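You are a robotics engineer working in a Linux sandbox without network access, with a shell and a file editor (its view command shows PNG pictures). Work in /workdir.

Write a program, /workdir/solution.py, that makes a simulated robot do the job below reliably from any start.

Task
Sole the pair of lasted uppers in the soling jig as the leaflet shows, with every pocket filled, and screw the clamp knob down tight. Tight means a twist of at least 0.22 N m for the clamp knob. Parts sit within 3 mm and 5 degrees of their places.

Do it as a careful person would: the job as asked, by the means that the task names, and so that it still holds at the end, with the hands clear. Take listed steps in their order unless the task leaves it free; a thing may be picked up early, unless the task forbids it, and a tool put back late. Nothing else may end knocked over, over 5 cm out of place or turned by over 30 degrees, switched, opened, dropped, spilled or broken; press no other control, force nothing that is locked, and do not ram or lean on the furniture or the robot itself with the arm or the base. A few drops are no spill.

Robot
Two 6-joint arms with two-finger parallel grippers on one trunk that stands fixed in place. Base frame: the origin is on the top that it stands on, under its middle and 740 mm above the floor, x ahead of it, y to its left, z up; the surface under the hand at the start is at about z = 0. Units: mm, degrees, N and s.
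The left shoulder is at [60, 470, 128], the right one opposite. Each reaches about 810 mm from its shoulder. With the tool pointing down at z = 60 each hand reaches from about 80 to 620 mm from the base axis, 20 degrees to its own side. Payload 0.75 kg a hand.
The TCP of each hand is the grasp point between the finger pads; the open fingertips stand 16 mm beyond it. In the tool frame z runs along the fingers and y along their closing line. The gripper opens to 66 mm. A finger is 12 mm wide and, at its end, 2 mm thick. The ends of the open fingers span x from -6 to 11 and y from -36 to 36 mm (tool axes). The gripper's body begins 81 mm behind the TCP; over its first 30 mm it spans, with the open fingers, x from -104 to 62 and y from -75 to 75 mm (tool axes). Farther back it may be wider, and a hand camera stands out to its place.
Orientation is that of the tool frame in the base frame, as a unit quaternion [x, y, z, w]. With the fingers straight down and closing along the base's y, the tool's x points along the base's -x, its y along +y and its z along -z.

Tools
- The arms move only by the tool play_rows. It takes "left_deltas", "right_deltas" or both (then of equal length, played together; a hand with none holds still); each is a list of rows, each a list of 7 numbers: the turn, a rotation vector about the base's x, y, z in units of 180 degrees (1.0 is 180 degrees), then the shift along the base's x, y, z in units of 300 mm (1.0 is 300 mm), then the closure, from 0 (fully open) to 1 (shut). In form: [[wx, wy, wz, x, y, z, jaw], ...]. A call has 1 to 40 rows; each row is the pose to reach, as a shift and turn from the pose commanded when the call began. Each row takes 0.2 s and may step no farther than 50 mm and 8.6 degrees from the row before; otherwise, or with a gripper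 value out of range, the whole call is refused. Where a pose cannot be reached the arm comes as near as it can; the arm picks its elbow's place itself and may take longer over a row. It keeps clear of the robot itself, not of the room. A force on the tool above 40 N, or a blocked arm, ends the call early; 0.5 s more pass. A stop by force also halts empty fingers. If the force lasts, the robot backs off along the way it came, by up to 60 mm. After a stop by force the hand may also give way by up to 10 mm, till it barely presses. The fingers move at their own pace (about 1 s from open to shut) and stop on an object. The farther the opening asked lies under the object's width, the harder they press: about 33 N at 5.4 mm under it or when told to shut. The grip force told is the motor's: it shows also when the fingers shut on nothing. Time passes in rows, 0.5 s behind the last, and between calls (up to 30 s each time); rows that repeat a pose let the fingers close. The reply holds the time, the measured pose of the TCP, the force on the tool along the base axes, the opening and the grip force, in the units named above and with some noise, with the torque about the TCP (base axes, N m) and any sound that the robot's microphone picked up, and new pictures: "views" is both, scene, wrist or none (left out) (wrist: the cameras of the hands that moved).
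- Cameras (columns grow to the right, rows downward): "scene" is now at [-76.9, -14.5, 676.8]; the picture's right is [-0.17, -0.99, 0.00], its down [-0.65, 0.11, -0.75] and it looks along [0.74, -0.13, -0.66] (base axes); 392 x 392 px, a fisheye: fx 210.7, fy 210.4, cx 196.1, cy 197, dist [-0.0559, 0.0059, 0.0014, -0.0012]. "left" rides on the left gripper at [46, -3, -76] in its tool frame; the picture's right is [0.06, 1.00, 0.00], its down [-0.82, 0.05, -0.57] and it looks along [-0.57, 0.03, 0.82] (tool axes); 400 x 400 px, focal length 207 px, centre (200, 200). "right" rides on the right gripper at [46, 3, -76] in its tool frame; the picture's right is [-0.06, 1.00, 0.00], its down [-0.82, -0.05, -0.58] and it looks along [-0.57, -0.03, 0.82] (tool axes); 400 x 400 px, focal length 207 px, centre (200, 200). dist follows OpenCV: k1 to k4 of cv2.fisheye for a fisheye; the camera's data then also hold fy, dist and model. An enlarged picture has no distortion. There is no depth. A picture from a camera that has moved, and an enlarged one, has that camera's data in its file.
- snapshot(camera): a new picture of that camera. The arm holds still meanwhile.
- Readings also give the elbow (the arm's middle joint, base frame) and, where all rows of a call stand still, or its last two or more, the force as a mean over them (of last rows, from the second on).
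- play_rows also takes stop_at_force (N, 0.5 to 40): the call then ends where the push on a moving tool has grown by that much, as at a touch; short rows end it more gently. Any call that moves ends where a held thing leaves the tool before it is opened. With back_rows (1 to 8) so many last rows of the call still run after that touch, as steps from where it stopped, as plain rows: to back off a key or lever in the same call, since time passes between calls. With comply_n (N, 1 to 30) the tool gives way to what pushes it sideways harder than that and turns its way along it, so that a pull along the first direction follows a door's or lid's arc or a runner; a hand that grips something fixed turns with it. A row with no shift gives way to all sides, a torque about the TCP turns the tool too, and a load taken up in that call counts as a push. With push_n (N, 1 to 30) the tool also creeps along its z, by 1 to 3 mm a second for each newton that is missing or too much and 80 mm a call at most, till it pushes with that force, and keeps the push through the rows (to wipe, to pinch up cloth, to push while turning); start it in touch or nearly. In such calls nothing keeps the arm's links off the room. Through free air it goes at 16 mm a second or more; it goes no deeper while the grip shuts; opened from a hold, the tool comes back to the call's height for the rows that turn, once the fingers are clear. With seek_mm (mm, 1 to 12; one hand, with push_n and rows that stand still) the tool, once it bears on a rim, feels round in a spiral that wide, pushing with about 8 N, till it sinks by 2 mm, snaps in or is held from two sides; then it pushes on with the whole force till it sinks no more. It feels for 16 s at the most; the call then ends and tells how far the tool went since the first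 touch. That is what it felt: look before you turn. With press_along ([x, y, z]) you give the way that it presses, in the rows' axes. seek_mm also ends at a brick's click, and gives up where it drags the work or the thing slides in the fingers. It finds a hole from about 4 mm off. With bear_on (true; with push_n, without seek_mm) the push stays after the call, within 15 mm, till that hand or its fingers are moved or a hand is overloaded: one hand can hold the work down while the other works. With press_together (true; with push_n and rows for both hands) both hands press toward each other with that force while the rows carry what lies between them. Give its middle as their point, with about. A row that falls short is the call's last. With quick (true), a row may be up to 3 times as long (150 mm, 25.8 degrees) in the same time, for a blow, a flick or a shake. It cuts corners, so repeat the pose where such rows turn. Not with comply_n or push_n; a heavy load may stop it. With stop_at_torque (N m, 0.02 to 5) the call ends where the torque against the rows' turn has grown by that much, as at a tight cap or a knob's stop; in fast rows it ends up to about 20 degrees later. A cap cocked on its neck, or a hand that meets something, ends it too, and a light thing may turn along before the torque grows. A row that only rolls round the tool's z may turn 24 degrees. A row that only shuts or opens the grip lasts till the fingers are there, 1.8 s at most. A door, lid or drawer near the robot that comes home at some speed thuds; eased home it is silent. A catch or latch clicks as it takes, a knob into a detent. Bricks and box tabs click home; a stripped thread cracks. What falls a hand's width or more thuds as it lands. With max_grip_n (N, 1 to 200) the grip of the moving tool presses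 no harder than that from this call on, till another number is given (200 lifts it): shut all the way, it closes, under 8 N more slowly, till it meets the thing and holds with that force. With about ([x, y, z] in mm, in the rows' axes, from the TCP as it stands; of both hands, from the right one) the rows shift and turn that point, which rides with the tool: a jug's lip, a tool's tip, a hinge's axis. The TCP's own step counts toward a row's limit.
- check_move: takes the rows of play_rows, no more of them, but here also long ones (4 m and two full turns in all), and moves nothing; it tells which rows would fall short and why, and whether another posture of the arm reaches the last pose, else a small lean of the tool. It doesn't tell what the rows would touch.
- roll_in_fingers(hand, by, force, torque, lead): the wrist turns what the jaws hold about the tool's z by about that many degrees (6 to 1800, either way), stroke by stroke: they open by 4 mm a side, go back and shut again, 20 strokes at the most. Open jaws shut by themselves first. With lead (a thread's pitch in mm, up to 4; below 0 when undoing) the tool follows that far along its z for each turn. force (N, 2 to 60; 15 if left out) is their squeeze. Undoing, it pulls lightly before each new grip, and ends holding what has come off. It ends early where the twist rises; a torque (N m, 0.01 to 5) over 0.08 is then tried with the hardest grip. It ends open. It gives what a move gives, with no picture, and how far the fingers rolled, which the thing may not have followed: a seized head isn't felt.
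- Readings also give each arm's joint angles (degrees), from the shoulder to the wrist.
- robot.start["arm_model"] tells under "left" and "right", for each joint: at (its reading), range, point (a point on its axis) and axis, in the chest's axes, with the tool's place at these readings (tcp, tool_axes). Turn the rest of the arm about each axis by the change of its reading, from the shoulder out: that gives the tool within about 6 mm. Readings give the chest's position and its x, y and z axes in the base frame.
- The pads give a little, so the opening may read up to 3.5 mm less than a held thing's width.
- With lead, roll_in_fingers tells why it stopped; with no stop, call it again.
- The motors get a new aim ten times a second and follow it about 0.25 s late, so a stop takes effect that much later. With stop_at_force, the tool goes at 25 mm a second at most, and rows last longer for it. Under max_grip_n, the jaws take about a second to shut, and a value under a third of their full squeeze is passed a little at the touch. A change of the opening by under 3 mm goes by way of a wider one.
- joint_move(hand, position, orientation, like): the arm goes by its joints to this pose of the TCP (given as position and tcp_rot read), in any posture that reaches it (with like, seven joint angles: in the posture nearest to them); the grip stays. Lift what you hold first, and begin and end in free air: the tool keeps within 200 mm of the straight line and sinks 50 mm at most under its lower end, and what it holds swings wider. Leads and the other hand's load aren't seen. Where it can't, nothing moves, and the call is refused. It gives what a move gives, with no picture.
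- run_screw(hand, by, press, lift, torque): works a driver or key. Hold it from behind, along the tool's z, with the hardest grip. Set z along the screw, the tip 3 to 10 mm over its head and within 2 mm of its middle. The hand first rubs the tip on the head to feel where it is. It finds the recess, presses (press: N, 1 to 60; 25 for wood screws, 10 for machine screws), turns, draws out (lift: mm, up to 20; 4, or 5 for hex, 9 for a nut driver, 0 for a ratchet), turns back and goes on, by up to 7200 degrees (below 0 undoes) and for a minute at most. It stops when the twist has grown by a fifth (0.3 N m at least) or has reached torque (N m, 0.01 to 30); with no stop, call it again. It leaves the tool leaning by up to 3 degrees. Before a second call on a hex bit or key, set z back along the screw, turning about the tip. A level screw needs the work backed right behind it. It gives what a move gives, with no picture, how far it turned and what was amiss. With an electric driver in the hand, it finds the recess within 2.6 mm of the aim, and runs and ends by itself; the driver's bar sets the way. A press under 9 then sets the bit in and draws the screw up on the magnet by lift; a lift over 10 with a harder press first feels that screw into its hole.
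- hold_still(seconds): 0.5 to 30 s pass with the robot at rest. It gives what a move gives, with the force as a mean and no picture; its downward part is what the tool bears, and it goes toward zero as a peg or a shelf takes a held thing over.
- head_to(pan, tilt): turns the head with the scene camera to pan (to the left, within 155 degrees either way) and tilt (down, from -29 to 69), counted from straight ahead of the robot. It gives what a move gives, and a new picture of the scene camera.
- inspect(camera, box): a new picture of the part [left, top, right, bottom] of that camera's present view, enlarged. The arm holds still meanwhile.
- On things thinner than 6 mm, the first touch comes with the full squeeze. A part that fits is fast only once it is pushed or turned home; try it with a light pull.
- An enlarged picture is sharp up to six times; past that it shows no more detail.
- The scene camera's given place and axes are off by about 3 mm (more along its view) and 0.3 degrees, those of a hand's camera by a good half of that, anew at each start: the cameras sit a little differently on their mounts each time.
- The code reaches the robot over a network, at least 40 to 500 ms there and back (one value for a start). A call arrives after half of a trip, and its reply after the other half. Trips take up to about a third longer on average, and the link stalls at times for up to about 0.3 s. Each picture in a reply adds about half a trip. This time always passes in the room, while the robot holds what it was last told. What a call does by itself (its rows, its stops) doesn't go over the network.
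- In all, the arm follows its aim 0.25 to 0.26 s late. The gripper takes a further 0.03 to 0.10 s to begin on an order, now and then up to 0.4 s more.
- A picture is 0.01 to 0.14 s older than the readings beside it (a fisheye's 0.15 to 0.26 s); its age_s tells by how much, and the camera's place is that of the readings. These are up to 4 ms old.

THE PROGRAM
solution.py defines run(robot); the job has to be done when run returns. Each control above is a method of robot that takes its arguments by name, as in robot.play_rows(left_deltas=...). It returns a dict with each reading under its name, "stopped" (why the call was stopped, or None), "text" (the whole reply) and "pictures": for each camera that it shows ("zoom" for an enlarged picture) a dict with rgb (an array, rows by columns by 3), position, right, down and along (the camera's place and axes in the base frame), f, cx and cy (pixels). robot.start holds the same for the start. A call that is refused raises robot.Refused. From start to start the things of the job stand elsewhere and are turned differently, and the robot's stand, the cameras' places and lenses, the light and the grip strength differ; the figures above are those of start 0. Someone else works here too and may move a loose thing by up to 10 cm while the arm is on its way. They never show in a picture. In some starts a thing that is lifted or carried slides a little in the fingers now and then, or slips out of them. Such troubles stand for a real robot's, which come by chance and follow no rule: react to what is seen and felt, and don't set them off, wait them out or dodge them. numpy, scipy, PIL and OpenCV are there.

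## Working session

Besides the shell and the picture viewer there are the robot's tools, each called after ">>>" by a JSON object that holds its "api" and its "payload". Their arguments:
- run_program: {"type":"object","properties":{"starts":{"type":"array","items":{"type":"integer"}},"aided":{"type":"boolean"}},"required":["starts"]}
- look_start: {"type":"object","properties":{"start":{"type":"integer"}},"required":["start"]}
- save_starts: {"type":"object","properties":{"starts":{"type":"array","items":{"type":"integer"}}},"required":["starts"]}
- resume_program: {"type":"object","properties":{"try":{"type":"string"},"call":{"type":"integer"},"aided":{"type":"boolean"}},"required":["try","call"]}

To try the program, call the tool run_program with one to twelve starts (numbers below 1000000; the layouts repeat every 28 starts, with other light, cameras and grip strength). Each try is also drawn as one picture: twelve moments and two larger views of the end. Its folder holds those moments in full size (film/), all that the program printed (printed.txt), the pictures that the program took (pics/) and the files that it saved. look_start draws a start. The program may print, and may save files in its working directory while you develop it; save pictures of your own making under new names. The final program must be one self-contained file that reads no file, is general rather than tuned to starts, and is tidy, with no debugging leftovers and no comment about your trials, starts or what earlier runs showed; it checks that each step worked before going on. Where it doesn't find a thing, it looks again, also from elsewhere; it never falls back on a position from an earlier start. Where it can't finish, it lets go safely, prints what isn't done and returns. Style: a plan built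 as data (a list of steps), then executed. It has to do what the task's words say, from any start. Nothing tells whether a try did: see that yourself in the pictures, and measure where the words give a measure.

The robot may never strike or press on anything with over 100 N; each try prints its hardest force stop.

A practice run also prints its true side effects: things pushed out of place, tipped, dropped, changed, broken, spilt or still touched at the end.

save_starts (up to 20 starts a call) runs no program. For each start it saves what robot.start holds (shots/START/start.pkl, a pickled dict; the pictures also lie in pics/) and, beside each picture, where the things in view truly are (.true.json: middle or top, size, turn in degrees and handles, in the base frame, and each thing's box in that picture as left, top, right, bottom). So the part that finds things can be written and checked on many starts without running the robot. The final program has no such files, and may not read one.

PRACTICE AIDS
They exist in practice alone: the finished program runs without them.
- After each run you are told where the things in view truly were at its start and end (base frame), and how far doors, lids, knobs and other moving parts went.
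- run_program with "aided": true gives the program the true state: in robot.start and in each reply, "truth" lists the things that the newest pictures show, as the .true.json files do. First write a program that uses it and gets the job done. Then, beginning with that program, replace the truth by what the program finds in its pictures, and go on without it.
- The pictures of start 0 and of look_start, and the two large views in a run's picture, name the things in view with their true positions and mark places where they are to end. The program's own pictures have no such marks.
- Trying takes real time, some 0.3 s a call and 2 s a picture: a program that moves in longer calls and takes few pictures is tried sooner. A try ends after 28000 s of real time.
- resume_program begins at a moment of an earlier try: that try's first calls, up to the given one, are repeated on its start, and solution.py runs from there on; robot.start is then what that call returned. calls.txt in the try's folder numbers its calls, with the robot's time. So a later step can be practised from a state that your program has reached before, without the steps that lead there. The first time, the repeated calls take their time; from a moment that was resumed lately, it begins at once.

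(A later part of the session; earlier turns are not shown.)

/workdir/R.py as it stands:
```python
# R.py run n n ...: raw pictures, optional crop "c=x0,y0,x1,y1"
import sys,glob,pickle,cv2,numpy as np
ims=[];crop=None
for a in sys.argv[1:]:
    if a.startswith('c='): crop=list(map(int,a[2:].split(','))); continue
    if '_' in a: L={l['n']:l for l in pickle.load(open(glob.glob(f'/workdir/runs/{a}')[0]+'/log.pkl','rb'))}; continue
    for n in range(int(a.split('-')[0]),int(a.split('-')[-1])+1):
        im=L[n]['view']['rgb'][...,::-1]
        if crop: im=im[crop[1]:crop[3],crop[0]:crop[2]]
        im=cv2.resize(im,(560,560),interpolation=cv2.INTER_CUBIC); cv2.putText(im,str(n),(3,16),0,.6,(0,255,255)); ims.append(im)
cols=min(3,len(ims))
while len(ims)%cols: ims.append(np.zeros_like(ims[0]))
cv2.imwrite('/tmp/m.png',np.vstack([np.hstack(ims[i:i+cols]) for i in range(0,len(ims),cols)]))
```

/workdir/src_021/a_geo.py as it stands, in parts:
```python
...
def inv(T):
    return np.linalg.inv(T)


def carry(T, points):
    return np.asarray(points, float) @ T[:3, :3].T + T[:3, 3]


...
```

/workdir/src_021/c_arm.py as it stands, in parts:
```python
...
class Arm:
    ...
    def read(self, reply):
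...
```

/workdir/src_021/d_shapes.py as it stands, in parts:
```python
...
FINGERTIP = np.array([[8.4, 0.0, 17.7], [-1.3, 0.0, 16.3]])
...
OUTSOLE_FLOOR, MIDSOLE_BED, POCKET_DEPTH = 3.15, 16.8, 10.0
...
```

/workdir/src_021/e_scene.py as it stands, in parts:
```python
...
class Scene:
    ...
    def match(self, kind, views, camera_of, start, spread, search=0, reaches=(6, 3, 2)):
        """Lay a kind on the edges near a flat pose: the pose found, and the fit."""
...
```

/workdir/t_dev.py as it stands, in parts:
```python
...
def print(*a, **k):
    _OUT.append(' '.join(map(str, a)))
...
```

```bash
cd /workdir; cat > m_tap.py <<'E'
import json,glob,sys,numpy as np
np.set_printoptions(precision=1,suppress=True,linewidth=220,floatmode='fixed')
def load(run):
    R=[]
    for f in sorted(glob.glob(f'runs/{run}*/rec.json')):
        for r in json.load(open(f)): r['start']=f.split('/')[1][9:]; R.append(r)
    return R
if __name__=='__main__':
    A=np.array
    for r in load(sys.argv[1]):
        if r['step']!=sys.argv[2] or r['k']>int(sys.argv[3]): continue
        print(r['k'],'d' if r['dither'] else '-',A(r['offset']),'hov',' '.join(str(A(h[:3])) for h in r['hover']),'p1',A(r['p1']),'p2',A(r['p2']),'miss',A(r['s3']['miss']),round(r['s3']['tip']-r['entry'],1),A(r.get('creep',[])))
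E
python m_tap.py 023_start9 'left outsole' 8;  python m_tap.py 023_start9 'left arch shank' 12; python m_tap.py 023_start12 'left outsole' 6
```

```text
0 - [ 0.0 -0.0] hov [ 0.3 -1.3  0.1] [ 0.7  0.6 -0.2] [-0.4  0.9  1.3] [-1.4  0.6 -5.0] p1 [ 0.0 -0.9 -0.9] p2 [-0.3 -0.7  2.0] miss [ 0.1 -0.8  0.8  0.1 -0.9  0.0] -3.7 [-1.0  0.6 -5.0]
1 d [-0.3  1.6] hov [ 0.2  0.8 -1.2] [-0.0 -1.1  0.8] [-0.5  0.8  0.7] [-0.0 -0.3  0.1] p1 [-1.3 -1.3 -1.4] p2 [-1.1 -1.5  1.6] miss [-0.7  0.1  0.6  0.2 -1.5  0.1] -4.2 []
2 - [-1.7  1.3] hov [ 0.8  1.2 -1.5] [-1.1  0.5  0.8] [-0.1 -0.2 -1.6] [-0.2  0.1  0.9] p1 [0.1 0.4 1.9] p2 [ 0.1 -1.3  1.6] miss [-0.6  0.2  0.7  0.1 -1.6 -0.1] -4.9 []
3 d [1.0 0.3] hov [ 0.6  0.6 -0.1] [ 0.2 -0.2 -1.2] [-1.5  0.1 -1.7] [ 0.6 -0.3  1.7] p1 [-1.7 -1.0 -0.4] p2 [-1.7 -0.8  1.7] miss [-0.0 -0.6  0.7  0.5 -1.6  0.0] -4.9 []
4 - [1.3 0.8] hov [1.8 0.3 0.3] [-0.4  0.3  0.5] [-0.6  0.5 -2.7] [-0.5  0.1 -0.5] p1 [ 0.7 -1.1  2.2] p2 [ 0.4 -1.5  4.3] miss [ 3.2 -0.7  2.7 -0.4 -3.2  0.0] -3.9 []
5 d [-1.3  0.4] hov [0.3 0.4 0.7] [-0.1 -0.3  0.3] p1 [-1.2 -1.2 -0.3] p2 [-0.5 -1.8  2.5] miss [-1.4 -1.2  1.6 -0.1 -0.2 -0.2] -4.7 []
6 - [-0.5  0.5] hov [ 1.0  0.8 -2.6] [-0.1  0.6 -0.9] [ 0.2 -2.0  2.7] [0.2 0.4 0.5] p1 [-0.7 -0.1 -1.5] p2 [-0.4 -0.3  1.9] miss [-0.3 -0.0  0.8  0.0 -1.3 -0.1] -5.4 []
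7 d [-1.3  1.4] hov [ 1.9 -2.2  1.1] [-0.8  0.1  0.5] [-1.5  1.1 -2.8] [ 1.4 -1.1  2.4] p1 [-1.4 -0.5 -0.2] p2 [-0.6 -1.3  2.5] miss [-1.7  0.2  1.7 -0.2 -0.1  0.1] -4.8 []
8 - [0.3 1.5] hov [ 0.4 -1.6  0.4] [-0.1  0.8 -1.0] [ 0.4 -1.3  2.3] [-0.4  1.3 -0.9] p1 [ 0.0 -1.1  2.9] p2 [-0.3 -1.9  3.0] miss [ 0.5 -0.7  1.6 -0.5 -2.0 -0.3] -4.8 []
0 - [-0.0 -0.0] hov [ 0.6 -0.1  2.1] [-1.8 -0.2 -0.7] [ 1.5 -0.5  0.7] [-0.6 -0.1 -1.2] p1 [0.0 0.9 1.2] p2 [0.4 0.5 2.3] miss [ 0.6 -1.2  8.2 -2.2  0.8  0.4] 1.0 [-1.1  0.5 -2.7]
1 d [1.3 1.7] hov [-1.0  0.4 -1.6] [ 0.1 -0.1  2.0] [-0.7  0.6 -1.2] [ 1.5 -1.2  1.7] p1 [ 1.0 -0.8  4.3] p2 [ 1.3 -1.0  4.6] miss [ 3.6 -1.2 10.7 -0.4 -0.8  0.1] 2.3 []
2 - [-1.4 -0.6] hov [ 0.3  0.9 -1.5] [-0.1 -1.4  2.5] [0.5 0.7 0.3] [-0.3  0.0 -0.7] p1 [-0.1  0.8  3.0] p2 [-0.0  0.6  4.0] miss [-0.5 -1.3  9.2  0.3  0.3  0.2] 1.0 []
3 d [1.9 0.3] hov [ 0.8  0.0 -0.6] [0.2 0.4 0.1] [-0.7 -0.5 -0.1] [0.5 0.2 0.8] p1 [0.5 0.5 4.6] p2 [ 0.9 -0.1  5.7] miss [ 3.6 -1.5 11.2  0.6 -0.1  0.0] 2.9 []
4 - [-1.3 -0.3] hov [0.7 0.4 1.3] [-0.5  0.3 -0.8] [ 0.8  0.4 -1.0] [ 0.6 -0.8  2.2] p1 [0.7 0.7 2.9] p2 [0.5 0.7 4.0] miss [ 0.3 -1.1  9.5 -0.5 -0.0 -0.0] 0.8 []
5 d [ 0.1 -1.1] hov [0.3 0.3 0.2] [1.1 0.2 0.3] [ 0.2 -0.6  0.9] [-0.2 -0.6 -0.1] p1 [-0.6  1.6  2.4] p2 [-0.4  1.6  3.6] miss [ 0.4 -1.1  9.2  0.1  0.2  0.4] 0.8 []
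6 - [-1.8  1.2] hov [ 1.6 -0.6  1.4] [-0.6 -0.4  0.5] [-0.1  0.5 -0.8] [ 1.1 -0.3  0.8] p1 [ 0.8 -0.2  3.1] p2 [ 1.0 -0.5  4.3] miss [-0.0 -1.1 10.2 -1.4 -0.1 -0.0] 1.1 []
7 d [-0.9 -1.0] hov [-0.8  1.4 -0.6] [ 1.4 -2.6  1.9] [-0.0  0.3  1.1] [-0.4  1.1 -2.0] p1 [-0.0  0.9  3.3] p2 [0.1 0.8 4.3] miss [ 0.2 -1.1  9.3  1.1 -0.3  0.2] 0.6 []
8 - [-0.9  1.9] hov [ 0.7 -0.1 -1.1] [-1.4  0.2  0.9] [-0.5  0.4 -0.9] [-0.0  0.3 -0.3] p1 [ 1.0 -0.7  3.3] p2 [ 1.0 -0.9  3.9] miss [ 0.7 -1.0  9.2 -0.3 -0.0  0.1] 0.8 []
9 d [-1.7 -0.7] hov [-0.9 -1.4  0.1] [0.4 0.2 0.6] [0.0 0.4 1.0] [-0.5  0.6 -0.8] p1 [0.4 0.9 3.1] p2 [0.4 0.8 4.2] miss [-0.1 -1.2  9.5  0.0  0.2  0.2] 1.2 []
10 - [0.0 0.0] hov [-0.5 -0.4 -1.0] [-0.0  0.2 -0.1] p1 [-0.3  0.1  3.5] p2 [-0.2  0.3  4.1] miss [ 0.5 -1.2  9.5  0.1  0.2  0.2] 0.9 []
0 - [-0.0  0.0] hov [ 0.7 -1.1  0.7] [-0.1  0.7 -0.0] [-0.6  0.3 -2.9] [ 0.4 -0.8  3.0] p1 [-0.2  0.3 -0.4] p2 [ 0.1 -0.3  2.2] miss [ 0.1 -0.2  1.4  0.3 -0.1  0.1] -4.3 [ 0.2 -0.6  2.1]
1 d [ 1.4 -0.7] hov [ 0.3 -0.8  2.2] [-0.1  0.7  0.1] [ 0.3 -0.4  0.4] [-0.8 -0.5 -0.1] p1 [-1.5  0.3 -1.6] p2 [-1.4  0.1  1.8] miss [ 0.6 -0.2  0.8  0.4 -0.9  0.0] -4.9 []
2 - [0.6 1.3] hov [-0.8  0.5 -1.5] [0.5 0.2 1.0] [ 0.5 -0.1  0.3] [-0.7 -0.3  0.6] p1 [-0.8  0.0  2.3] p2 [-0.5 -0.7  4.8] miss [ 3.6  0.3  2.9 -0.5 -4.5 -0.9] -2.2 []
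3 d [-0.2 -0.6] hov [-0.5  0.9 -1.6] [-0.1  0.0 -0.1] p1 [-0.2 -0.2  1.9] p2 [-0.5 -0.2  2.9] miss [ 0.4 -0.5  1.9  0.1 -2.7 -0.2] -2.1 []
4 - [-0.3  1.3] hov [-1.2  0.5 -2.2] [ 0.9 -0.3  2.4] [-0.4  0.1 -0.9] [ 0.7 -0.4  1.3] p1 [-0.3 -0.5  0.4] p2 [-0.5 -0.8  3.2] miss [-0.0  0.6  1.8 -0.2 -2.2 -0.5] -2.2 []
5 d [0.8 0.6] hov [ 0.0  0.0 -1.5] [-0.2  0.1 -0.0] p1 [-1.5 -0.4 -1.0] p2 [-1.4 -0.8  2.3] miss [-0.1  0.1  0.9 -0.1 -1.3 -0.0] -2.9 []
0 - [-0.0  0.0] hov [-0.1 -1.1  1.6] [ 0.3 -0.3 -0.2] [-0.1  0.8 -0.7] [-0.3  1.2 -2.9] p1 [0.4 0.0 1.1] p2 [ 0.3 -0.6  2.0] miss [ 0.4 -0.4  1.0  0.3 -0.7 -0.1] -4.9 [-0.1  1.2 -3.2]
1 d [-1.2 -0.6] hov [ 1.1  1.5 -1.4] [ 0.1 -1.9  3.5] [ 0.1 -0.1 -0.9] p1 [ 0.2  1.1 -0.9] p2 [0.4 1.0 1.8] miss [-0.6  0.6  1.0  0.2 -0.7  0.0] -4.9 []
2 - [-1.4  0.9] hov [-0.6  0.1  0.3] [ 0.1 -0.4 -2.3] [-0.5  0.7  1.4] [ 0.6  0.1 -0.6] p1 [ 0.6 -0.3  3.8] p2 [-0.3 -1.2  3.5] miss [ 0.4  0.1  2.0 -0.3 -3.0 -0.7] -3.6 []
3 d [1.7 0.5] hov [ 0.3  1.1 -0.1] [ 0.5  0.2 -0.4] [-0.3  0.2  0.2] [-0.5 -0.6 -1.2] p1 [-1.5 -0.8  0.5] p2 [-1.4 -1.2  3.2] miss [ 1.2 -0.4  2.3 -0.1 -2.5 -0.1] -2.6 []
4 - [-1.4  1.5] hov [ 0.2  0.6 -0.1] [-0.5  0.1  0.6] [ 0.1  0.4 -1.6] [ 0.3 -0.1  0.9] p1 [ 0.4 -0.7  2.7] p2 [-0.1 -1.1  2.3] miss [-1.0  0.6  1.2 -0.3 -1.5 -0.0] -3.5 []
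5 d [-1.8  0.1] hov [0.2 0.0 1.6] [-0.3  0.2 -1.8] [0.8 0.1 1.6] [-0.3 -0.5  0.4] p1 [-0.0  0.3 -0.4] p2 [0.5 0.2 2.4] miss [-1.0  0.2  1.2 -0.2 -1.4  0.4] -3.2 []
0 - [-0.0  0.0] hov [ 0.6 -0.4  2.9] [-0.0 -0.0 -1.1] [0.3 0.2 1.5] [-0.3  0.3 -1.5] p1 [-0.4 -1.0  1.9] p2 [-0.7 -1.3  2.9] miss [ 1.0 -1.4  2.0 -0.4 -3.4  0.2] -1.1 [-0.3  0.2 -1.7]
1 d [0.6 1.7] hov [ 0.2  0.4 -0.6] [0.2 0.4 0.7] [-0.3 -0.1 -1.4] [-0.0 -0.3  2.1] p1 [-1.1 -1.0 -0.3] p2 [-1.5 -1.8  2.5] miss [ 0.2  0.1  1.7  0.0 -2.3 -0.7] -0.8 []
2 - [-0.1  0.5] hov [ 0.4 -0.5  1.6] [-0.4  0.2 -1.3] [-0.3 -0.2  0.7] [ 0.5  0.7 -0.0] p1 [-0.1  0.2  1.3] p2 [ 0.2 -0.4  3.3] miss [ 1.5  0.0  2.3 -0.5 -3.2  0.0] 0.5 []
3 d [1.0 1.9] hov [0.0 0.1 0.4] p1 [-0.9 -0.9  0.8] p2 [-1.3 -1.3  3.1] miss [ 0.7  0.6  2.2 -0.4 -3.0 -0.3] 0.5 []
4 - [-0.1  1.8] hov [-0.5  1.0 -2.7] [ 0.6  1.0 -0.7] [-0.2 -0.4  1.0] [-0.2  0.2 -2.7] p1 [ 0.1 -0.2 -0.0] p2 [-0.0 -0.5  3.3] miss [ 2.4  1.2  3.1 -0.8 -4.7 -0.0] 1.6 []
```

```bash
cd /workdir && python - <<'E'
import re,glob,pickle,numpy as np,collections
exec(open('dev.py').read())
out=collections.defaultdict(list)
for f in sorted(glob.glob('runs/021*/out.txt')):
    L={l['n']:l for l in pickle.load(open(f[:-7]+'log.pkl','rb'))}
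    row=[]
    for blk in open(f).read().split('== ')[1:]:
        if 'rests' not in blk or 'RELAY' in blk or not re.match(r'\w+ (arch|heel|outer|inner)',blk): continue
        pre,after=blk.split('gap 0.0')
        n=int(re.findall(r' L(\d+) ',pre)[-1]); z=float(re.search(r' z (\S+)',after).group(1)); T=L[n]['tool'].copy(); T[2,3]=z
        tip0=carry(T,FINGERTIP)[:,2].min()
        ns=[int(x) for x in re.findall(r' L(\d+) ',after.split('rests')[0].split('  gap')[0])]
        def rel(n,base=False):
            l=L[n]; P=l['things'][l['focus'][int(base)]][1]; return carry(inv(P)@l['tool'],FINGERTIP)[:,2].min()
        row.append(f"{L[n]['side'][0]}{tip0:.1f}/{rel(ns[0]):.1f}/{rel(ns[-1]):.1f}|{rel(ns[-1],True)-MIDSOLE_BED:.1f}")
    print(f[9:16],' '.join(row))
E
```

```text
start1/ l3.0/3.5/2.2|-0.2
start10 
start12 l3.7/3.3/2.7|0.2 r4.0/3.8/3.2|-0.7 l4.5/3.8/2.6|1.0 r3.2/2.5/1.4|-0.1 l4.2/6.6/6.7|2.8 l3.1/3.8/4.0|1.9 l4.7/6.0/5.7|2.7 r3.9/3.9/3.9|-0.3 r2.1/2.3/2.4|-1.1 r5.4/5.6/4.6|0.5
start2/ l5.9/6.0/5.1|-0.6 r3.3/2.9/2.6|-0.9 l3.3/2.8/2.3|0.2 r3.5/3.0/2.1|-2.1 l3.8/5.3/4.9|0.1 l6.3/6.7/6.9|0.2 l3.8/5.1/2.5|0.2 r2.1/3.7/4.3|-1.6 r4.3/6.2/5.9|-1.5 r3.4/3.4/2.2|-0.2
start3/ l3.2/3.4/1.9|-0.1 r4.7/5.0/4.5|-0.2 l3.4/2.8/1.3|0.4 r3.1/2.9/2.4|-1.8 l3.0/4.5/4.4|-1.1 l5.5/6.6/7.1|-0.2 l2.2/3.3/3.7|0.5 r1.6/3.2/2.6|-0.3 r3.1/4.7/5.0|3.2 r5.0/5.2/4.4|0.5
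start4/ l1.9/2.5/1.8|0.5 r3.6/4.7/3.8|-0.2 l2.7/2.9/2.1|0.9 r3.5/4.2/3.0|0.5 l2.6/4.1/4.2|-0.9 l0.8/3.2/2.8|-0.5 l2.2/2.8/2.8|-1.3 r2.3/3.8/4.4|-0.5 r2.3/3.0/3.0|-0.3 r2.7/3.6/3.5|0.3
start6/ l5.8/5.6/5.0|-0.3 r2.1/4.2/2.1|0.4 l4.1/4.2/4.1|0.4 r3.1/4.0/2.0|0.7 l3.1/4.6/4.5|1.5 l2.8/4.8/4.7|-0.2 l4.8/5.5/4.8|3.4 r3.4/4.2/3.0|0.2 r3.3/4.9/4.5|-0.7 r2.8/4.2/2.7|0.3
start7/ l2.9/2.5/2.1|-0.1 r4.0/3.8/3.1|-0.0 r4.9/3.2/0.1|0.9 l1.7/0.6/-2.0|-1.8 l3.2/4.4/4.1|2.6 l2.8/2.7/2.7|-0.1 l4.7/4.7/4.2|1.3 r4.5/4.2/4.3|1.6 r2.8/3.7/3.7|0.7 r4.0/4.3/3.6|1.8
start8/ l2.4/2.7/-0.6|0.3 r3.5/3.8/3.1|-0.7 l4.1/3.2/-0.2|1.5 r4.4/4.6/3.7|-0.3 l3.1/5.8/5.9|3.5 l6.1/6.6/5.1|3.8 l3.2/3.8/2.1|0.6 r2.7/4.3/4.7|-1.3 r2.4/4.0/4.0|-1.3 r3.1/4.2/3.6|0.1
start9/ l2.8/3.2/-0.5|0.9 r3.6/4.2/3.8|-0.5 l6.1/4.9/2.1|0.8 r3.4/4.1/3.2|0.1 l3.1/4.5/3.5|1.2 l4.5/4.2/4.1|-0.2 l4.3/5.2/3.6|0.5 r2.9/4.0/4.4|-1.1 r4.1/5.2/5.2|-0.7 r3.7/3.8/4.0|0.4
```

```bash
cd /workdir && python - <<'E'
from m_tap import *
R=load('023'); A=np.array
H=[(r['start'],r['arm'],i,h) for r in R for i,h in enumerate(r['hover'])]
for i in range(4):
    a=A([h for s,arm,k,h in H if k==i]); print(i,len(a),'xyz sd',a[:,:3].std(0).round(2).tolist(),'joints sd',a[:,3:].std(0).round(3).tolist())
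c=A([A(r['creep'])-r['hover'][-1][:3] for r in R if 'creep' in r]); print('creep',c.mean(0),c.std(0),np.sort(c[:,2]))
for st in ('start2','start9'):
  for step in dict.fromkeys(r['step'] for r in R):
    rs=[r for r in R if r['step']==step and r['start']==st]
    if not rs: continue
    ins=rs[0]['standoff']>0
    print(st[5:],step,rs[0]['arm'][0],len(rs),' '.join(f"({r['s0']['miss'][0]:.1f},{r['s0']['miss'][1]:.1f}){'d' if r['dither'] else ' '}{(r['s2']['tip']-r['entry']) if ins else r['proud']:.1f}" for r in rs[:11]))
E
```

```text
0 601 xyz sd [1.13, 0.99, 1.7] joints sd [0.131, 0.242, 0.318, 0.119, 0.255, 0.285]
1 577 xyz sd [1.11, 0.94, 1.7] joints sd [0.123, 0.229, 0.293, 0.124, 0.241, 0.252]
2 546 xyz sd [1.05, 0.89, 1.62] joints sd [0.119, 0.223, 0.287, 0.119, 0.237, 0.245]
3 515 xyz sd [1.0, 0.91, 1.67] joints sd [0.12, 0.226, 0.285, 0.12, 0.24, 0.243]
creep [-0.2  0.1 -0.9] [0.3 0.3 0.5] [-1.9 -1.8 -1.7 -1.5 -1.5 -1.5 -1.4 -1.4 -1.3 -1.3 -1.3 -1.3 -1.2 -1.2 -1.2 -1.2 -1.1 -1.1 -1.1 -1.1 -1.1 -1.0 -1.0 -1.0 -0.9 -0.9 -0.9 -0.9 -0.9 -0.8 -0.8 -0.8 -0.8 -0.8 -0.7 -0.7 -0.7 -0.6 -0.6 -0.5 -0.5 -0.5 -0.5
 -0.5 -0.5 -0.4 -0.4 -0.3 -0.2 -0.1  0.1  0.4]
```

```bash
cd /workdir && python - <<'E'
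from m_tap import *
R=load('023'); A=np.array
for st in ('2','9'):
  for step in dict.fromkeys(r['step'] for r in R):
    rs=[r for r in R if r['step']==step and r['start']==st]
    if not rs or 'outsole' in step: continue
    ins=rs[0]['standoff']>0
    print(st,step[0],step[-6:],rs[0]['arm'][0],len(rs),' '.join(f"({r['s1']['miss'][0]:.1f},{r['s1']['miss'][1]:.1f}){'d' if r['dither'] else ''}{(r['s2']['tip']-r['entry']) if ins else r['proud']:.0f}" for r in rs[:11]))
E
grep -h -B3 -A1 "STOP" runs/023_start{12,8}/out.txt | grep -v "^--" | cut -c1-140 | head -24
```

```text
2 l idsole l 20 (-1.0,-1.6)3 (0.1,0.8)d0 (-0.4,1.1)-0 (0.9,-0.6)d-1 (0.7,0.7)3 (-1.1,0.3)d2 (0.2,2.5)3 (0.4,1.0)d0 (4.0,-0.6)6 (-1.1,0.9)2 (-1.2,-3.0)d5
2 r idsole r 11 (-0.9,0.5)-0 (-3.2,0.8)d4 (-2.1,1.5)3 (-2.4,0.4)d2 (0.9,-0.2)3 (-0.9,1.6)d0 (-1.5,1.5)4 (-2.5,-1.7)d4 (-0.4,-0.1)2 (1.1,0.8)d-0 (-0.6,0.4)-0
2 l  shank l 11 (-0.3,-0.1)-1 (-1.1,-0.5)d-0 (0.1,-3.4)4 (-1.1,0.4)d-0 (1.8,-2.5)3 (-1.8,-2.3)d-1 (-0.6,0.3)-0 (-1.4,0.9)d-0 (0.4,-0.5)-0 (-0.6,0.2)d-1 (-0.4,-0.2)-0
2 r  shank r 11 (0.4,0.9)-1 (0.4,-1.6)d-1 (-1.7,-0.5)-1 (0.4,2.1)d-1 (0.5,0.1)-2 (-1.0,-0.4)d-1 (0.1,0.4)-1 (1.0,-0.2)d-1 (0.6,0.9)-1 (-0.7,-1.0)d2 (-0.3,0.4)-1
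2 l  light l 14 (-1.7,-0.4)3 (0.6,1.6)d-2 (1.3,-1.8)-1 (-1.0,2.1)d-3 (2.4,-0.7)-2 (-0.3,1.3)d-3 (-0.2,-1.7)-1 (-0.2,-0.6)d-2 (-0.2,-0.5)-2 (-0.2,2.8)d-2 (0.4,-1.5)-2
2 r  light r 11 (0.6,-0.0)-2 (0.0,-1.1)d-3 (0.2,1.4)-0 (0.4,-1.3)d-3 (0.4,0.3)-3 (0.2,-0.1)d-3 (0.5,-0.8)-4 (1.1,2.7)d-1 (0.4,-0.5)-3 (1.0,-0.8)d-4 (0.6,0.3)-3
2 l er pad l 11 (-0.1,-0.4)-1 (1.1,-0.8)d-1 (-0.1,-0.8)-0 (-1.7,0.1)d-1 (0.2,0.6)-0 (-0.5,0.0)d-1 (-1.4,0.7)-1 (-0.2,-1.2)d-1 (0.1,-2.1)-1 (0.1,-0.5)d-1 (0.6,-1.0)-1
2 r er pad r 11 (0.3,0.9)-0 (-0.9,1.7)d1 (-1.8,0.7)2 (-0.1,-0.3)d-0 (2.4,2.1)0 (-0.4,1.2)d1 (0.6,0.8)-0 (0.0,1.1)d-0 (0.5,-0.8)0 (0.2,1.7)d0 (0.2,0.3)-0
2 l  upper l 13 (1.1,0.9)1 (2.8,-0.7)d1 (-0.6,-0.7)6 (-2.4,0.4)d6 (-0.6,-0.5)5 (2.3,1.0)d5 (-1.5,-0.3)5 (-1.1,-2.3)d6 (-0.2,-0.6)6 (2.7,0.0)d5 (-0.1,-0.4)6
2 r  upper r 13 (-0.5,0.5)-0 (-0.0,-1.1)d0 (-3.4,-1.0)6 (2.0,-1.7)d0 (-0.4,0.8)6 (1.9,-0.6)d0 (-0.9,1.0)6 (0.4,-1.1)d5 (0.8,-0.6)5 (-0.1,0.1)d6 (-1.2,1.4)6
2 l ft cap l 26 (-0.7,-1.5)5 (-3.5,-1.1)d7 (-0.6,-2.0)8 (1.9,-0.6)d6 (0.7,-0.2)7 (-0.7,-1.2)d8 (1.8,0.4)6 (-1.3,-1.1)d9 (-1.5,-1.3)8 (0.8,-2.5)d9 (0.7,-1.0)7
2 r ht cap r 11 (-0.1,0.6)1 (-1.2,-0.0)d1 (-0.5,-1.4)1 (0.0,1.5)d1 (-1.8,1.2)0 (-0.7,-0.6)d1 (-0.1,2.0)6 (-1.6,-0.4)d1 (-0.1,0.2)1 (-0.7,1.3)d1 (-0.6,0.2)1
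9 l idsole l 12 (-1.2,0.1)0 (-1.7,-0.9)d-0 (0.4,-1.4)4 (-1.6,-0.2)d-0 (1.1,-1.2)4 (-0.1,0.1)d-0 (0.1,-0.4)4 (-1.6,-0.7)d0 (0.7,1.4)5 (-2.2,1.4)d1 (4.1,2.3)14
9 r idsole r 11 (0.0,1.3)2 (-1.8,-0.5)d0 (1.1,0.3)2 (-1.0,-0.6)d0 (0.9,0.1)2 (-1.5,1.7)d0 (-1.2,-0.7)0 (-0.7,-2.8)d5 (-1.2,-0.7)0 (1.4,0.8)d4 (-0.9,0.4)0
9 l  shank l 11 (0.0,0.9)1 (2.4,0.9)d2 (-1.6,0.2)1 (2.3,0.7)d3 (-0.6,0.4)1 (-0.6,0.5)d0 (-1.1,0.8)1 (-0.9,-0.2)d0 (0.2,1.2)1 (-1.4,0.2)d1 (-0.3,0.1)1
9 r  shank r 11 (-1.2,-0.0)-1 (-0.8,0.3)d-1 (-0.5,0.7)-2 (-2.3,0.2)d-1 (0.4,0.1)-1 (-0.6,-0.1)d-2 (-2.2,0.9)-1 (-1.9,0.9)d-1 (2.0,-0.2)2 (1.9,0.9)d2 (-1.7,0.3)-1
9 l  light l 12 (-0.2,0.0)1 (0.7,-1.6)d1 (0.8,0.3)1 (0.3,-1.5)d1 (-0.7,-0.0)0 (0.3,-1.6)d1 (-0.8,-1.1)1 (0.4,-1.3)d1 (2.9,0.6)2 (0.5,0.9)d1 (0.2,-0.2)0
9 r  light r 11 (-0.9,-1.0)-1 (0.2,1.0)d-1 (-0.7,1.6)-2 (-0.5,-0.8)d-1 (0.1,-0.5)-1 (-1.1,0.5)d-1 (-1.2,-2.0)-1 (-1.5,-1.0)d-2 (2.9,1.2)3 (0.4,-0.5)d-2 (0.1,0.2)-1
9 l er pad l 11 (0.8,-0.5)1 (2.2,-0.2)d1 (0.2,-0.8)1 (-0.5,-0.9)d0 (0.4,0.4)1 (2.2,-0.6)d0 (-0.4,2.3)0 (-0.3,1.4)d1 (-0.6,-2.8)0 (-0.8,-0.7)d-0 (-0.7,-1.0)0
9 r er pad r 12 (-0.2,-0.2)-0 (-0.6,-0.2)d1 (-0.3,1.2)1 (-0.3,1.3)d0 (0.2,0.2)1 (-0.6,4.0)d2 (0.1,-0.6)0 (-0.5,1.0)d0 (3.0,0.6)3 (-0.9,3.5)d2 (0.2,0.6)1
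9 l  upper l 12 (-0.6,0.8)3 (0.7,2.7)d1 (1.2,-0.8)6 (1.1,0.3)d3 (1.6,-0.4)6 (0.3,1.4)d0 (-1.0,-3.4)7 (0.2,0.3)d4 (-0.0,-0.1)0 (1.3,2.1)d1 (0.2,-1.6)7
9 r  upper r 11 (-0.9,0.5)0 (-2.6,0.1)d0 (-1.4,-0.2)1 (-0.4,1.5)d0 (-0.8,0.2)0 (-0.1,-0.3)d-0 (0.1,2.1)0 (-2.8,-0.6)d1 (-0.3,2.1)-0 (-1.7,-0.1)d0 (-0.1,1.3)1
9 l ft cap l 14 (0.5,-0.1)5 (-0.6,-1.5)d6 (-0.2,1.3)6 (0.5,-2.0)d6 (0.6,-2.0)5 (-0.2,0.5)d7 (1.7,0.0)7 (1.0,-0.7)d5 (-0.3,-2.3)6 (-0.6,-0.3)d4 (1.1,-0.4)4
9 r ht cap r 11 (-0.5,0.2)1 (-1.4,-0.3)d1 (0.5,0.5)1 (-1.3,0.9)d1 (0.4,-1.8)3 (-1.6,0.0)d1 (0.0,0.7)1 (-0.2,0.2)d1 (-1.7,1.6)4 (-1.3,1.0)d1 (-0.2,1.1)1
  L23 t outsole 0:0.79/485 jig:0.85/154 sur 3.5 arm [ 0.  -0.1 -0.1] own [-0.5 -0.  -0.1 -0.1 -2.3 -0. ]
  L24 t outsole 0:0.79/485 jig:0.94/137 sur 0.6 arm [ 0.  -0.1 -0. ] own [ 0.2  0.   0.1  0.1 -0.1  0. ]
  L25 t outsole 0:0.80/490 jig:0.94/160 sur 3.1 arm [ 0.1  0.1 -0.1] own [-0.4  0.  -0.   0.1 -2.  -0.1]
  STOP play_rows stopped in row 3 (left hand): the force on the tool passed its limit at 40 N (the readings are from after the stop); the co
left outsole: the move was stopped: stopped in row 3 (left hand): the force on the tool passed its limit at 40 N (the readings are from afte
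  L38 t outsole 0:0.81/476 jig:0.89/150 sur 2.4 arm [-0.1  0.1 -0.2] own [-0.2 -0.   0.  -0.1 -1.3 -0. ]
  L39 t outsole 0:0.81/476 jig:0.89/136 sur 1.1 arm [ 0.2  0.1 -0. ] own [ 0.2  0.   0.1  0.  -0.1 -0. ]
  L40 t outsole 0:0.81/480 jig:0.92/156 sur 2.1 arm [-0.1  0.   0. ] own [-0.2  0.  -0.   0.  -1.4 -0.1]
  STOP play_rows stopped in row 3 (left hand): the force on the tool passed its limit at 40 N (the readings are from after the stop); the co
left outsole: the move was stopped: stopped in row 3 (left hand): the force on the tool passed its limit at 40 N (the readings are from afte
  L92 t midsole 2:0.74/470 t outsole 0:0.00/0 sur 6.4 arm [ 0.1 -0.1  0.2] own [-0.1 -0.  -0.3 -0.2  4.4 -0. ]
  L93 t midsole 2:0.74/475 t outsole 0:0.00/0 sur 2.3 arm [ 0.1 -0.1  0.2] own [ 0.   0.   0.1  0.  -1.5  0. ]
  L94 t midsole 2:0.74/466 t outsole 0:0.00/0 sur 8.2 arm [ 0.  -0.   0.1] own [-0.3 -0.1 -0.4 -0.   5.7 -0.6]
  STOP play_rows stopped in row 3 (left hand): the force on the tool passed its limit at 40 N (the readings are from after the stop); the co
left midsole: the move was stopped: stopped in row 3 (left hand): the force on the tool passed its limit at 40 N (the readings are from afte
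  L128 t midsole 2:0.74/472 t outsole 0:0.00/0 sur 0.6 arm [-0.  -0.1 -0. ] own [ 0.  0.  0.  0. -0. -0.]
  L129 t midsole 2:0.75/472 t outsole 0:0.00/0 sur 2.1 arm [ 0.  -0.3  0.1] own [-0.  0.  0.  0. -0. -0.]
  L130 t midsole 2:0.75/472 t outsole 0:0.18/71 sur 1.0 arm [ 0.1 -0.1 -0. ] own [-0. -0. -0. -0. -0.  0.]
  STOP play_rows stopped in row 5 (left hand): the arm was blocked (hand on something outside); the commanded pose is now the measured one
left midsole: the move was stopped: stopped in row 5 (left hand): the arm was blocked (hand on something outside); the commanded pose is now
  L193 t midsole 3:0.81/510 t outsole 1:0.00/0 sur 0.6 arm [ 0.  -0.1 -0. ] own [ 0. -0.  0. -0. -0.  0.]
  L194 t midsole 3:0.81/510 t outsole 1:0.31/24 sur 0.8 arm [-0.  0. -0.] own [ 0.  -0.  -0.  -0.  -0.2  0. ]
  L195 t midsole 3:0.81/510 t outsole 1:0.00/0 sur 0.8 arm [ 0.1 -0.  -0. ] own [ 0.   0.  -0.   0.  -0.1 -0. ]
  STOP play_rows stopped in row 4 (right hand): the force on the tool passed its limit at 40 N (the readings are from after the stop); the c
```

```bash
cd /workdir && awk '/== right midsole/,0' runs/023_start18/out.txt | grep -v "^  L" | cut -c1-150 | head -24; python m_tap.py 023_start18 'right midsole' 30 | sed 's/hov.*p1/p1/' | tail -5;  python m_tap.py 023_start15 'left outsole' 30 | sed 's/hov.*p1/p1/' | tail -4; grep -n "STOP" runs/023_start18/out.txt | head -1; grep -B2 -m1 STOP runs/023_start18/out.txt | cut -c1-100; grep -B2 -m1 STOP runs/023_start15/out.txt | cut -c1-100
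```

```text
== right midsole call 660 t 1442
  choice right midsole 3 [ 165. -271.] right cost 3.0 w 56 lean 0 
  gap 0.0 -> 55.6 24.3N z 32.3 F [ 1.65  0.49 -1.08]
  STOP play_rows stopped in row 4 (right hand): the arm was blocked (hand on something outside); the commanded pose is now the measured one
right midsole: the move was stopped: stopped in row 4 (right hand): the arm was blocked (hand on something outside); the commanded pose is now the mea
  STOP play_rows stopped in row 5 (right hand): the force on the tool passed its limit at 40 N (the readings are from after the stop); the commanded p
right midsole: the move was stopped: stopped in row 5 (right hand): the force on the tool passed its limit at 40 N (the readings are from after the st
  STOP play_rows stopped in row 3 (right hand): the force on the tool passed its limit at 40 N (the readings are from after the stop); the commanded p
right midsole: the move was stopped: stopped in row 3 (right hand): the force on the tool passed its limit at 40 N (the readings are from after the st
  STOP play_rows stopped in row 13 (right hand): the held thing left the tool; the commanded pose is now the measured one
right midsole: the move was stopped: stopped in row 13 (right hand): the held thing left the tool; the commanded pose is now the measured one
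  gap 8.0 -> 8.3 0.1N z 72.3 F [0.89 2.22 0.61]
== right midsole call 734 t 1590
  choice right midsole 3 [ 212. -155.] right cost 2.8 w 56 lean 6 
  gap 0.0 -> 10.5 23.5N z 27.3 F [-1.21 -1.91  2.5 ]
right midsole: the fingers did not close on the right midsole
  gap 18.5 -> 18.4 0.1N z 27.3 F [1.17 1.54 0.18]
== right midsole call 754 t 1642
  choice right midsole 3 [ 205. -143.] right cost 2.8 w 56 lean 6 
  STOP play_rows stopped in row 1 (right hand): the force on the tool passed its limit at 40 N (the readings are from after the stop); the commanded p
right midsole: the move was stopped: stopped in row 1 (right hand): the force on the tool passed its limit at 40 N (the readings are from after the st
  gap 17.2 -> 16.9 0.0N z 34.0 F [-0.92 -1.54  0.21]
END calls 768 t 1690.0 real 2382
0 - [-0.0  0.0] p1 [ 0.2 -0.6  0.7] p2 [0.3 0.0 0.5] miss [ 0.6  0.0 -0.6  0.2 -0.3 -0.1] 8.1 [ 0.4 -0.5 -0.6]
1 d [-0.2 -0.1] p1 [ 0.4  0.0 -1.2] p2 [ 0.6 -0.3  0.2] miss [ 0.6 -0.3 -0.7 -0.0 -0.2  0.1] 7.1 []
2 - [-1.1 -0.9] p1 [0.8 0.1 0.3] p2 [ 1.2  0.8 -0.3] miss [ 0.5  0.0 -0.9  0.3 -0.2  0.2] 5.3 []
3 d [-0.9  1.5] p1 [ 8.5 -5.1  3.8] p2 [ 9.3 -4.8  5.6] miss [ 9.2 -2.4  4.8  1.1 -2.3 -0.2] 10.3 []
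6 - [-1.9 -0.2] p1 [ 0.5 -0.1  2.8] p2 [0.6 0.3 3.3] miss [-1.2  0.1  2.6 -0.3  1.2  0.0] -3.6 []
7 d [ 0.6 -0.3] p1 [-0.6  1.0  0.1] p2 [0.5 0.6 2.0] miss [ 1.1  0.3  1.1 -0.6  0.0 -0.2] -5.0 []
8 - [0.5 0.3] p1 [ 0.4 -0.3  1.5] p2 [ 0.0 -0.8  2.1] miss [ 0.8 -0.3  1.2 -0.5 -0.1  0.1] -5.2 []
9 d [-1.8 -1.2] p1 [0.5 1.5 0.7] p2 [1.2 0.7 2.5] miss [-0.1 -0.3  1.7 -0.4 -0.2 -0.2] -5.2 []
106:  STOP play_rows stopped in row 3 (left hand): the force on the tool passed its limit at 40 N (the readings are from after the stop); the commanded pose is now the measured one
  L91 t midsole 2:0.81/482 t outsole 0:0.00/76 sur 0.4 arm [-0. -0.  0.] own [-0. -0. -0. -0. -0.  0
  L92 t midsole 2:0.83/482 t outsole 0:0.00/0 sur 0.8 arm [ 0.1 -0.1 -0. ] own [-0.  0. -0. -0. -0. 
  STOP play_rows stopped in row 3 (left hand): the force on the tool passed its limit at 40 N (the r
  L36 t outsole 0:0.80/456 jig:0.84/140 sur 1.0 arm [-0.   0.2 -0.1] own [ 0.1 -0.   0.1 -0.2 -0.1 -
  L37 t outsole 0:0.81/461 jig:0.89/147 sur 2.8 arm [-0.  0.  0.] own [-0.5  0.   0.   0.  -1.9  0. 
  STOP play_rows stopped in row 3 (left hand): the force on the tool passed its limit at 40 N (the r
```

```bash
cd /workdir && python R.py 023_start15 12-17 && cp /tmp/m.png /tmp/m1.png; grep "^  L1[2-7] " runs/023_start15/out.txt | cut -c1-140; python - <<'E'
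import cv2,numpy as np
a=[cv2.imread(f'/workdir/runs/023_start15/L{n:03d}.jpg') for n in (14,15,37)]
b=cv2.imread('/tmp/m1.png'); b=[b[:560,1120:],b[560:,:560]]
import pickle
L={l['n']:l for l in pickle.load(open('/workdir/runs/023_start15/log.pkl','rb'))}
b=[cv2.resize(L[n]['view']['rgb'][...,::-1],(600,600),interpolation=cv2.INTER_CUBIC) for n in (14,15,37)]
cv2.imwrite('/tmp/m.png',np.vstack([np.hstack(a),np.hstack(b)]))
E
```

```text
  L12 t outsole 0:0.78/407 sur 2.6 arm [ 0.   0.4 -0.7] own [ 0.4  0.  -0.   0.  -0.   0. ]
  L13 t outsole 0:0.84/440 jig:0.87/83 sur 1.2 arm [0.3 0.  0. ] own [ 0.1  0.1  0.4 -1.2 -1.1 -0. ]
  L14 t outsole 0:0.82/440 jig:0.82/90 sur 0.8 arm [ 0.   0.  -0.1] own [ 0.  -0.  -0.1 -0.5 -0.1  0. ]
  L15 t outsole 0:0.82/445 jig:0.84/133 sur 1.8 arm [ 0.2  0.  -0.1] own [-0.4 -0.1  0.  -0.3 -1.   0. ]
  L16 t outsole 0:0.82/434 jig:0.83/111 sur 4.9 arm [ 0.3 -0.1 -0.1] own [ 0.7 -0.  -0.1 -0.1  3.3 -0.1]
  L17 t outsole 0:0.82/441 jig:0.83/118 sur 3.6 arm [-0. -0. -0.] own [-0.7 -0.1  0.2 -0.3 -2.4  0.1]
```

View /tmp/m.png

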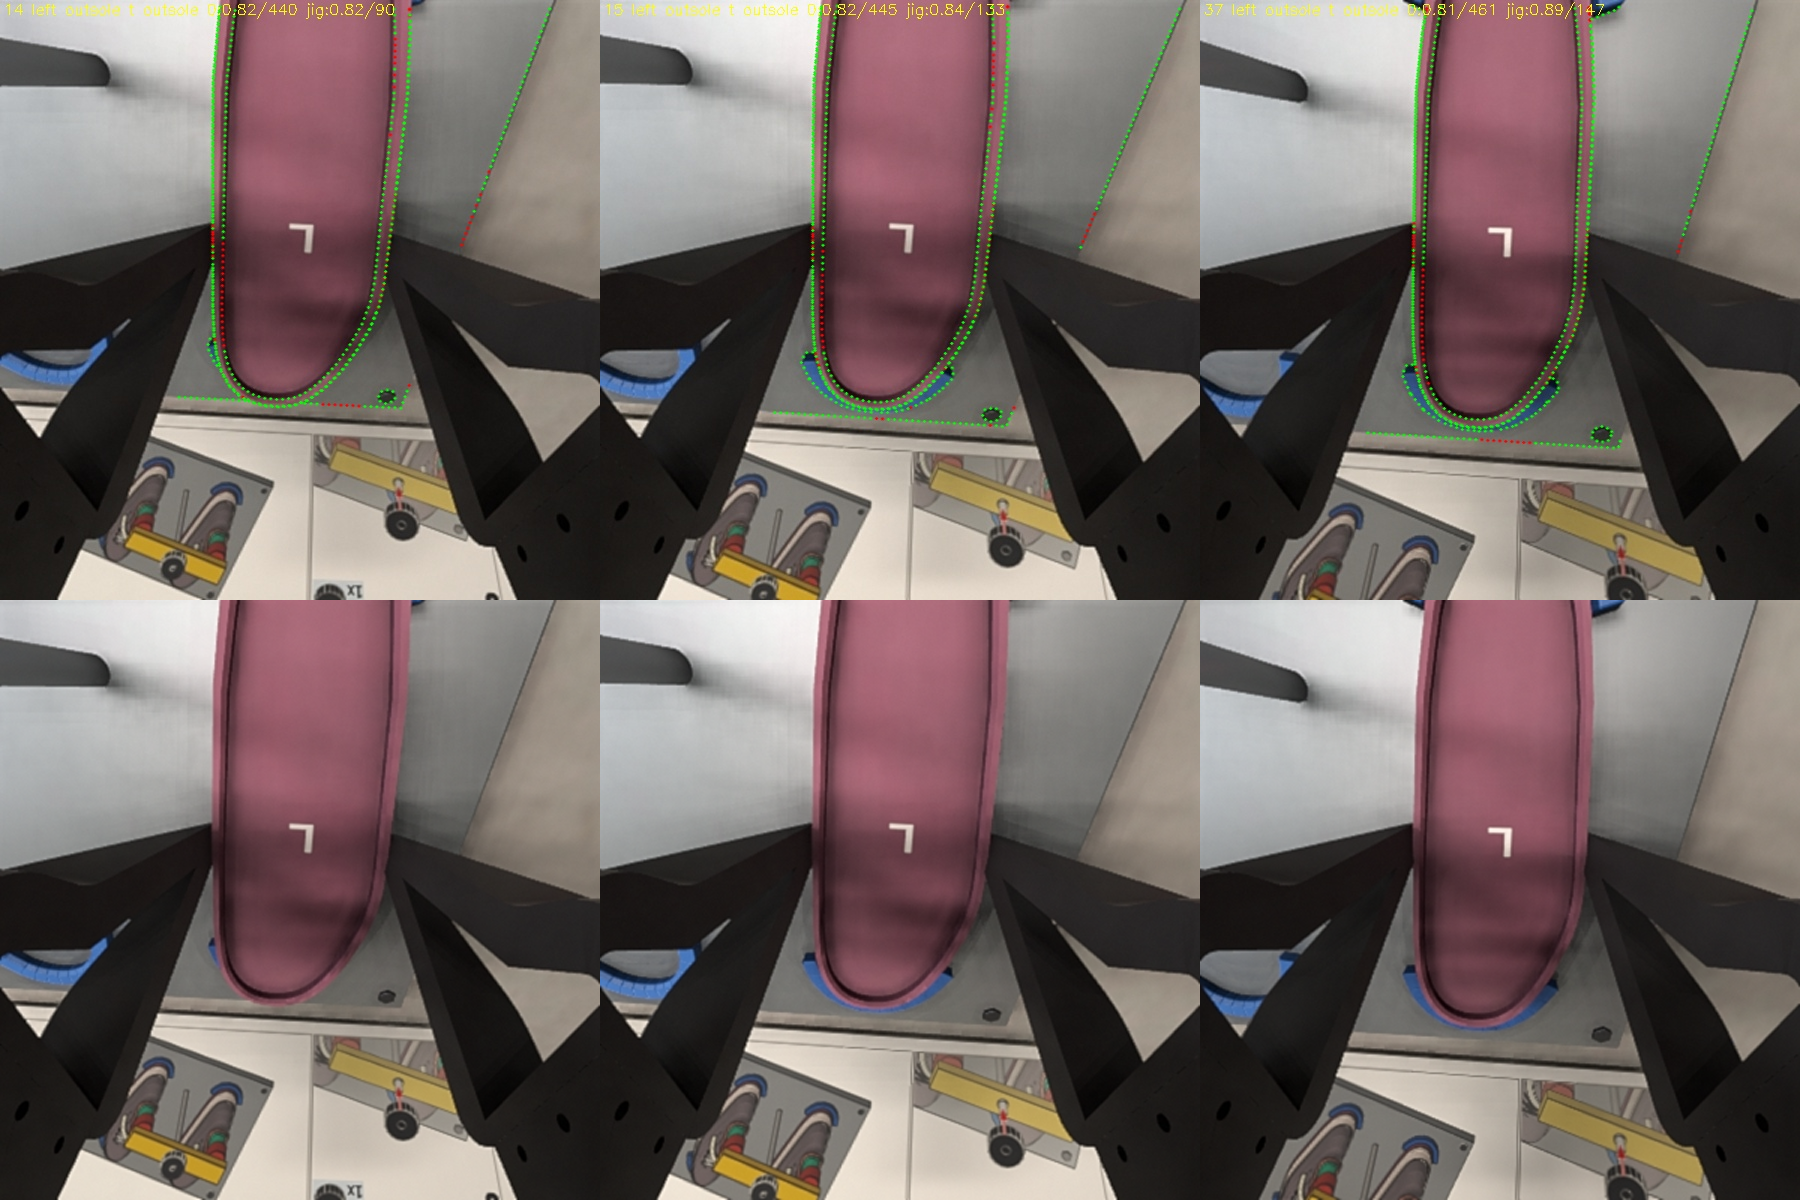

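```bash
cd /workdir && cat m_ref.py
```

```text
exec(open('dev.py').read())
def collect(runs,want,pred):
    """looks in which a thing whose kind name contains want lies still"""
    out=[]
    for r in runs:
        for n,l in looks(r).items():
            for name,(k,T) in l['things'].items():
                if want in k and pred(l,name,T):
                    C=inv(l['cam'])@T; u=l['v'].pixels(carry(C,[KIND[k].middle]))[0]
                    if 0<C[2,3]<300 and np.all(np.abs(u-l['v'].size/2)<170): out.append((l,name,k,T))
    return out
def mkobs(l,name,k,T,key,Tn,spread):
    v=l['v']; J=l['things']['jig'][1]; side=l['side']; M=inv(l['cam'])@l['tool']
    others=[(KIND[kk],TT) for nn,(kk,TT) in l['things'].items() if nn not in (name,'jig','leaflet') and norm(TT[:2,3]-T[:2,3])<140]
    def layout(x,S):
        B=inv(l['cam']@twist(x[:6])); out=[(v,s,B@Tn@twist(x[6:12]),True) for s in S[key]] if isinstance(S.get(key),list) else [(v,S[n],B@Tn@twist(x[6:12]),True) for n in S if n.startswith(key)]
        out+=[(v,s,B@J,True) for s in JIG.shapes]+[(v,s,B@TT,False) for kk,TT in others for s in kk.shapes]
        return out+[(v,FINGERS[s],M@shift(y=s*l['gap']/2),False) for s in(-1,1)]
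    return dict(x=np.zeros(12),info=prior([.7,.7,.7,.15,.15,.15],spread),layout=layout,l=l)
def show(obs,idx):
    sheet([cv2.resize(drawfit(O(obs[i]),obs[i]['l']['v'],1.5),(450,450),interpolation=cv2.INTER_AREA) for i in idx],4)
def level(T,z): return flat(T[0,3],T[1,3],z,yaw_of(T))
```

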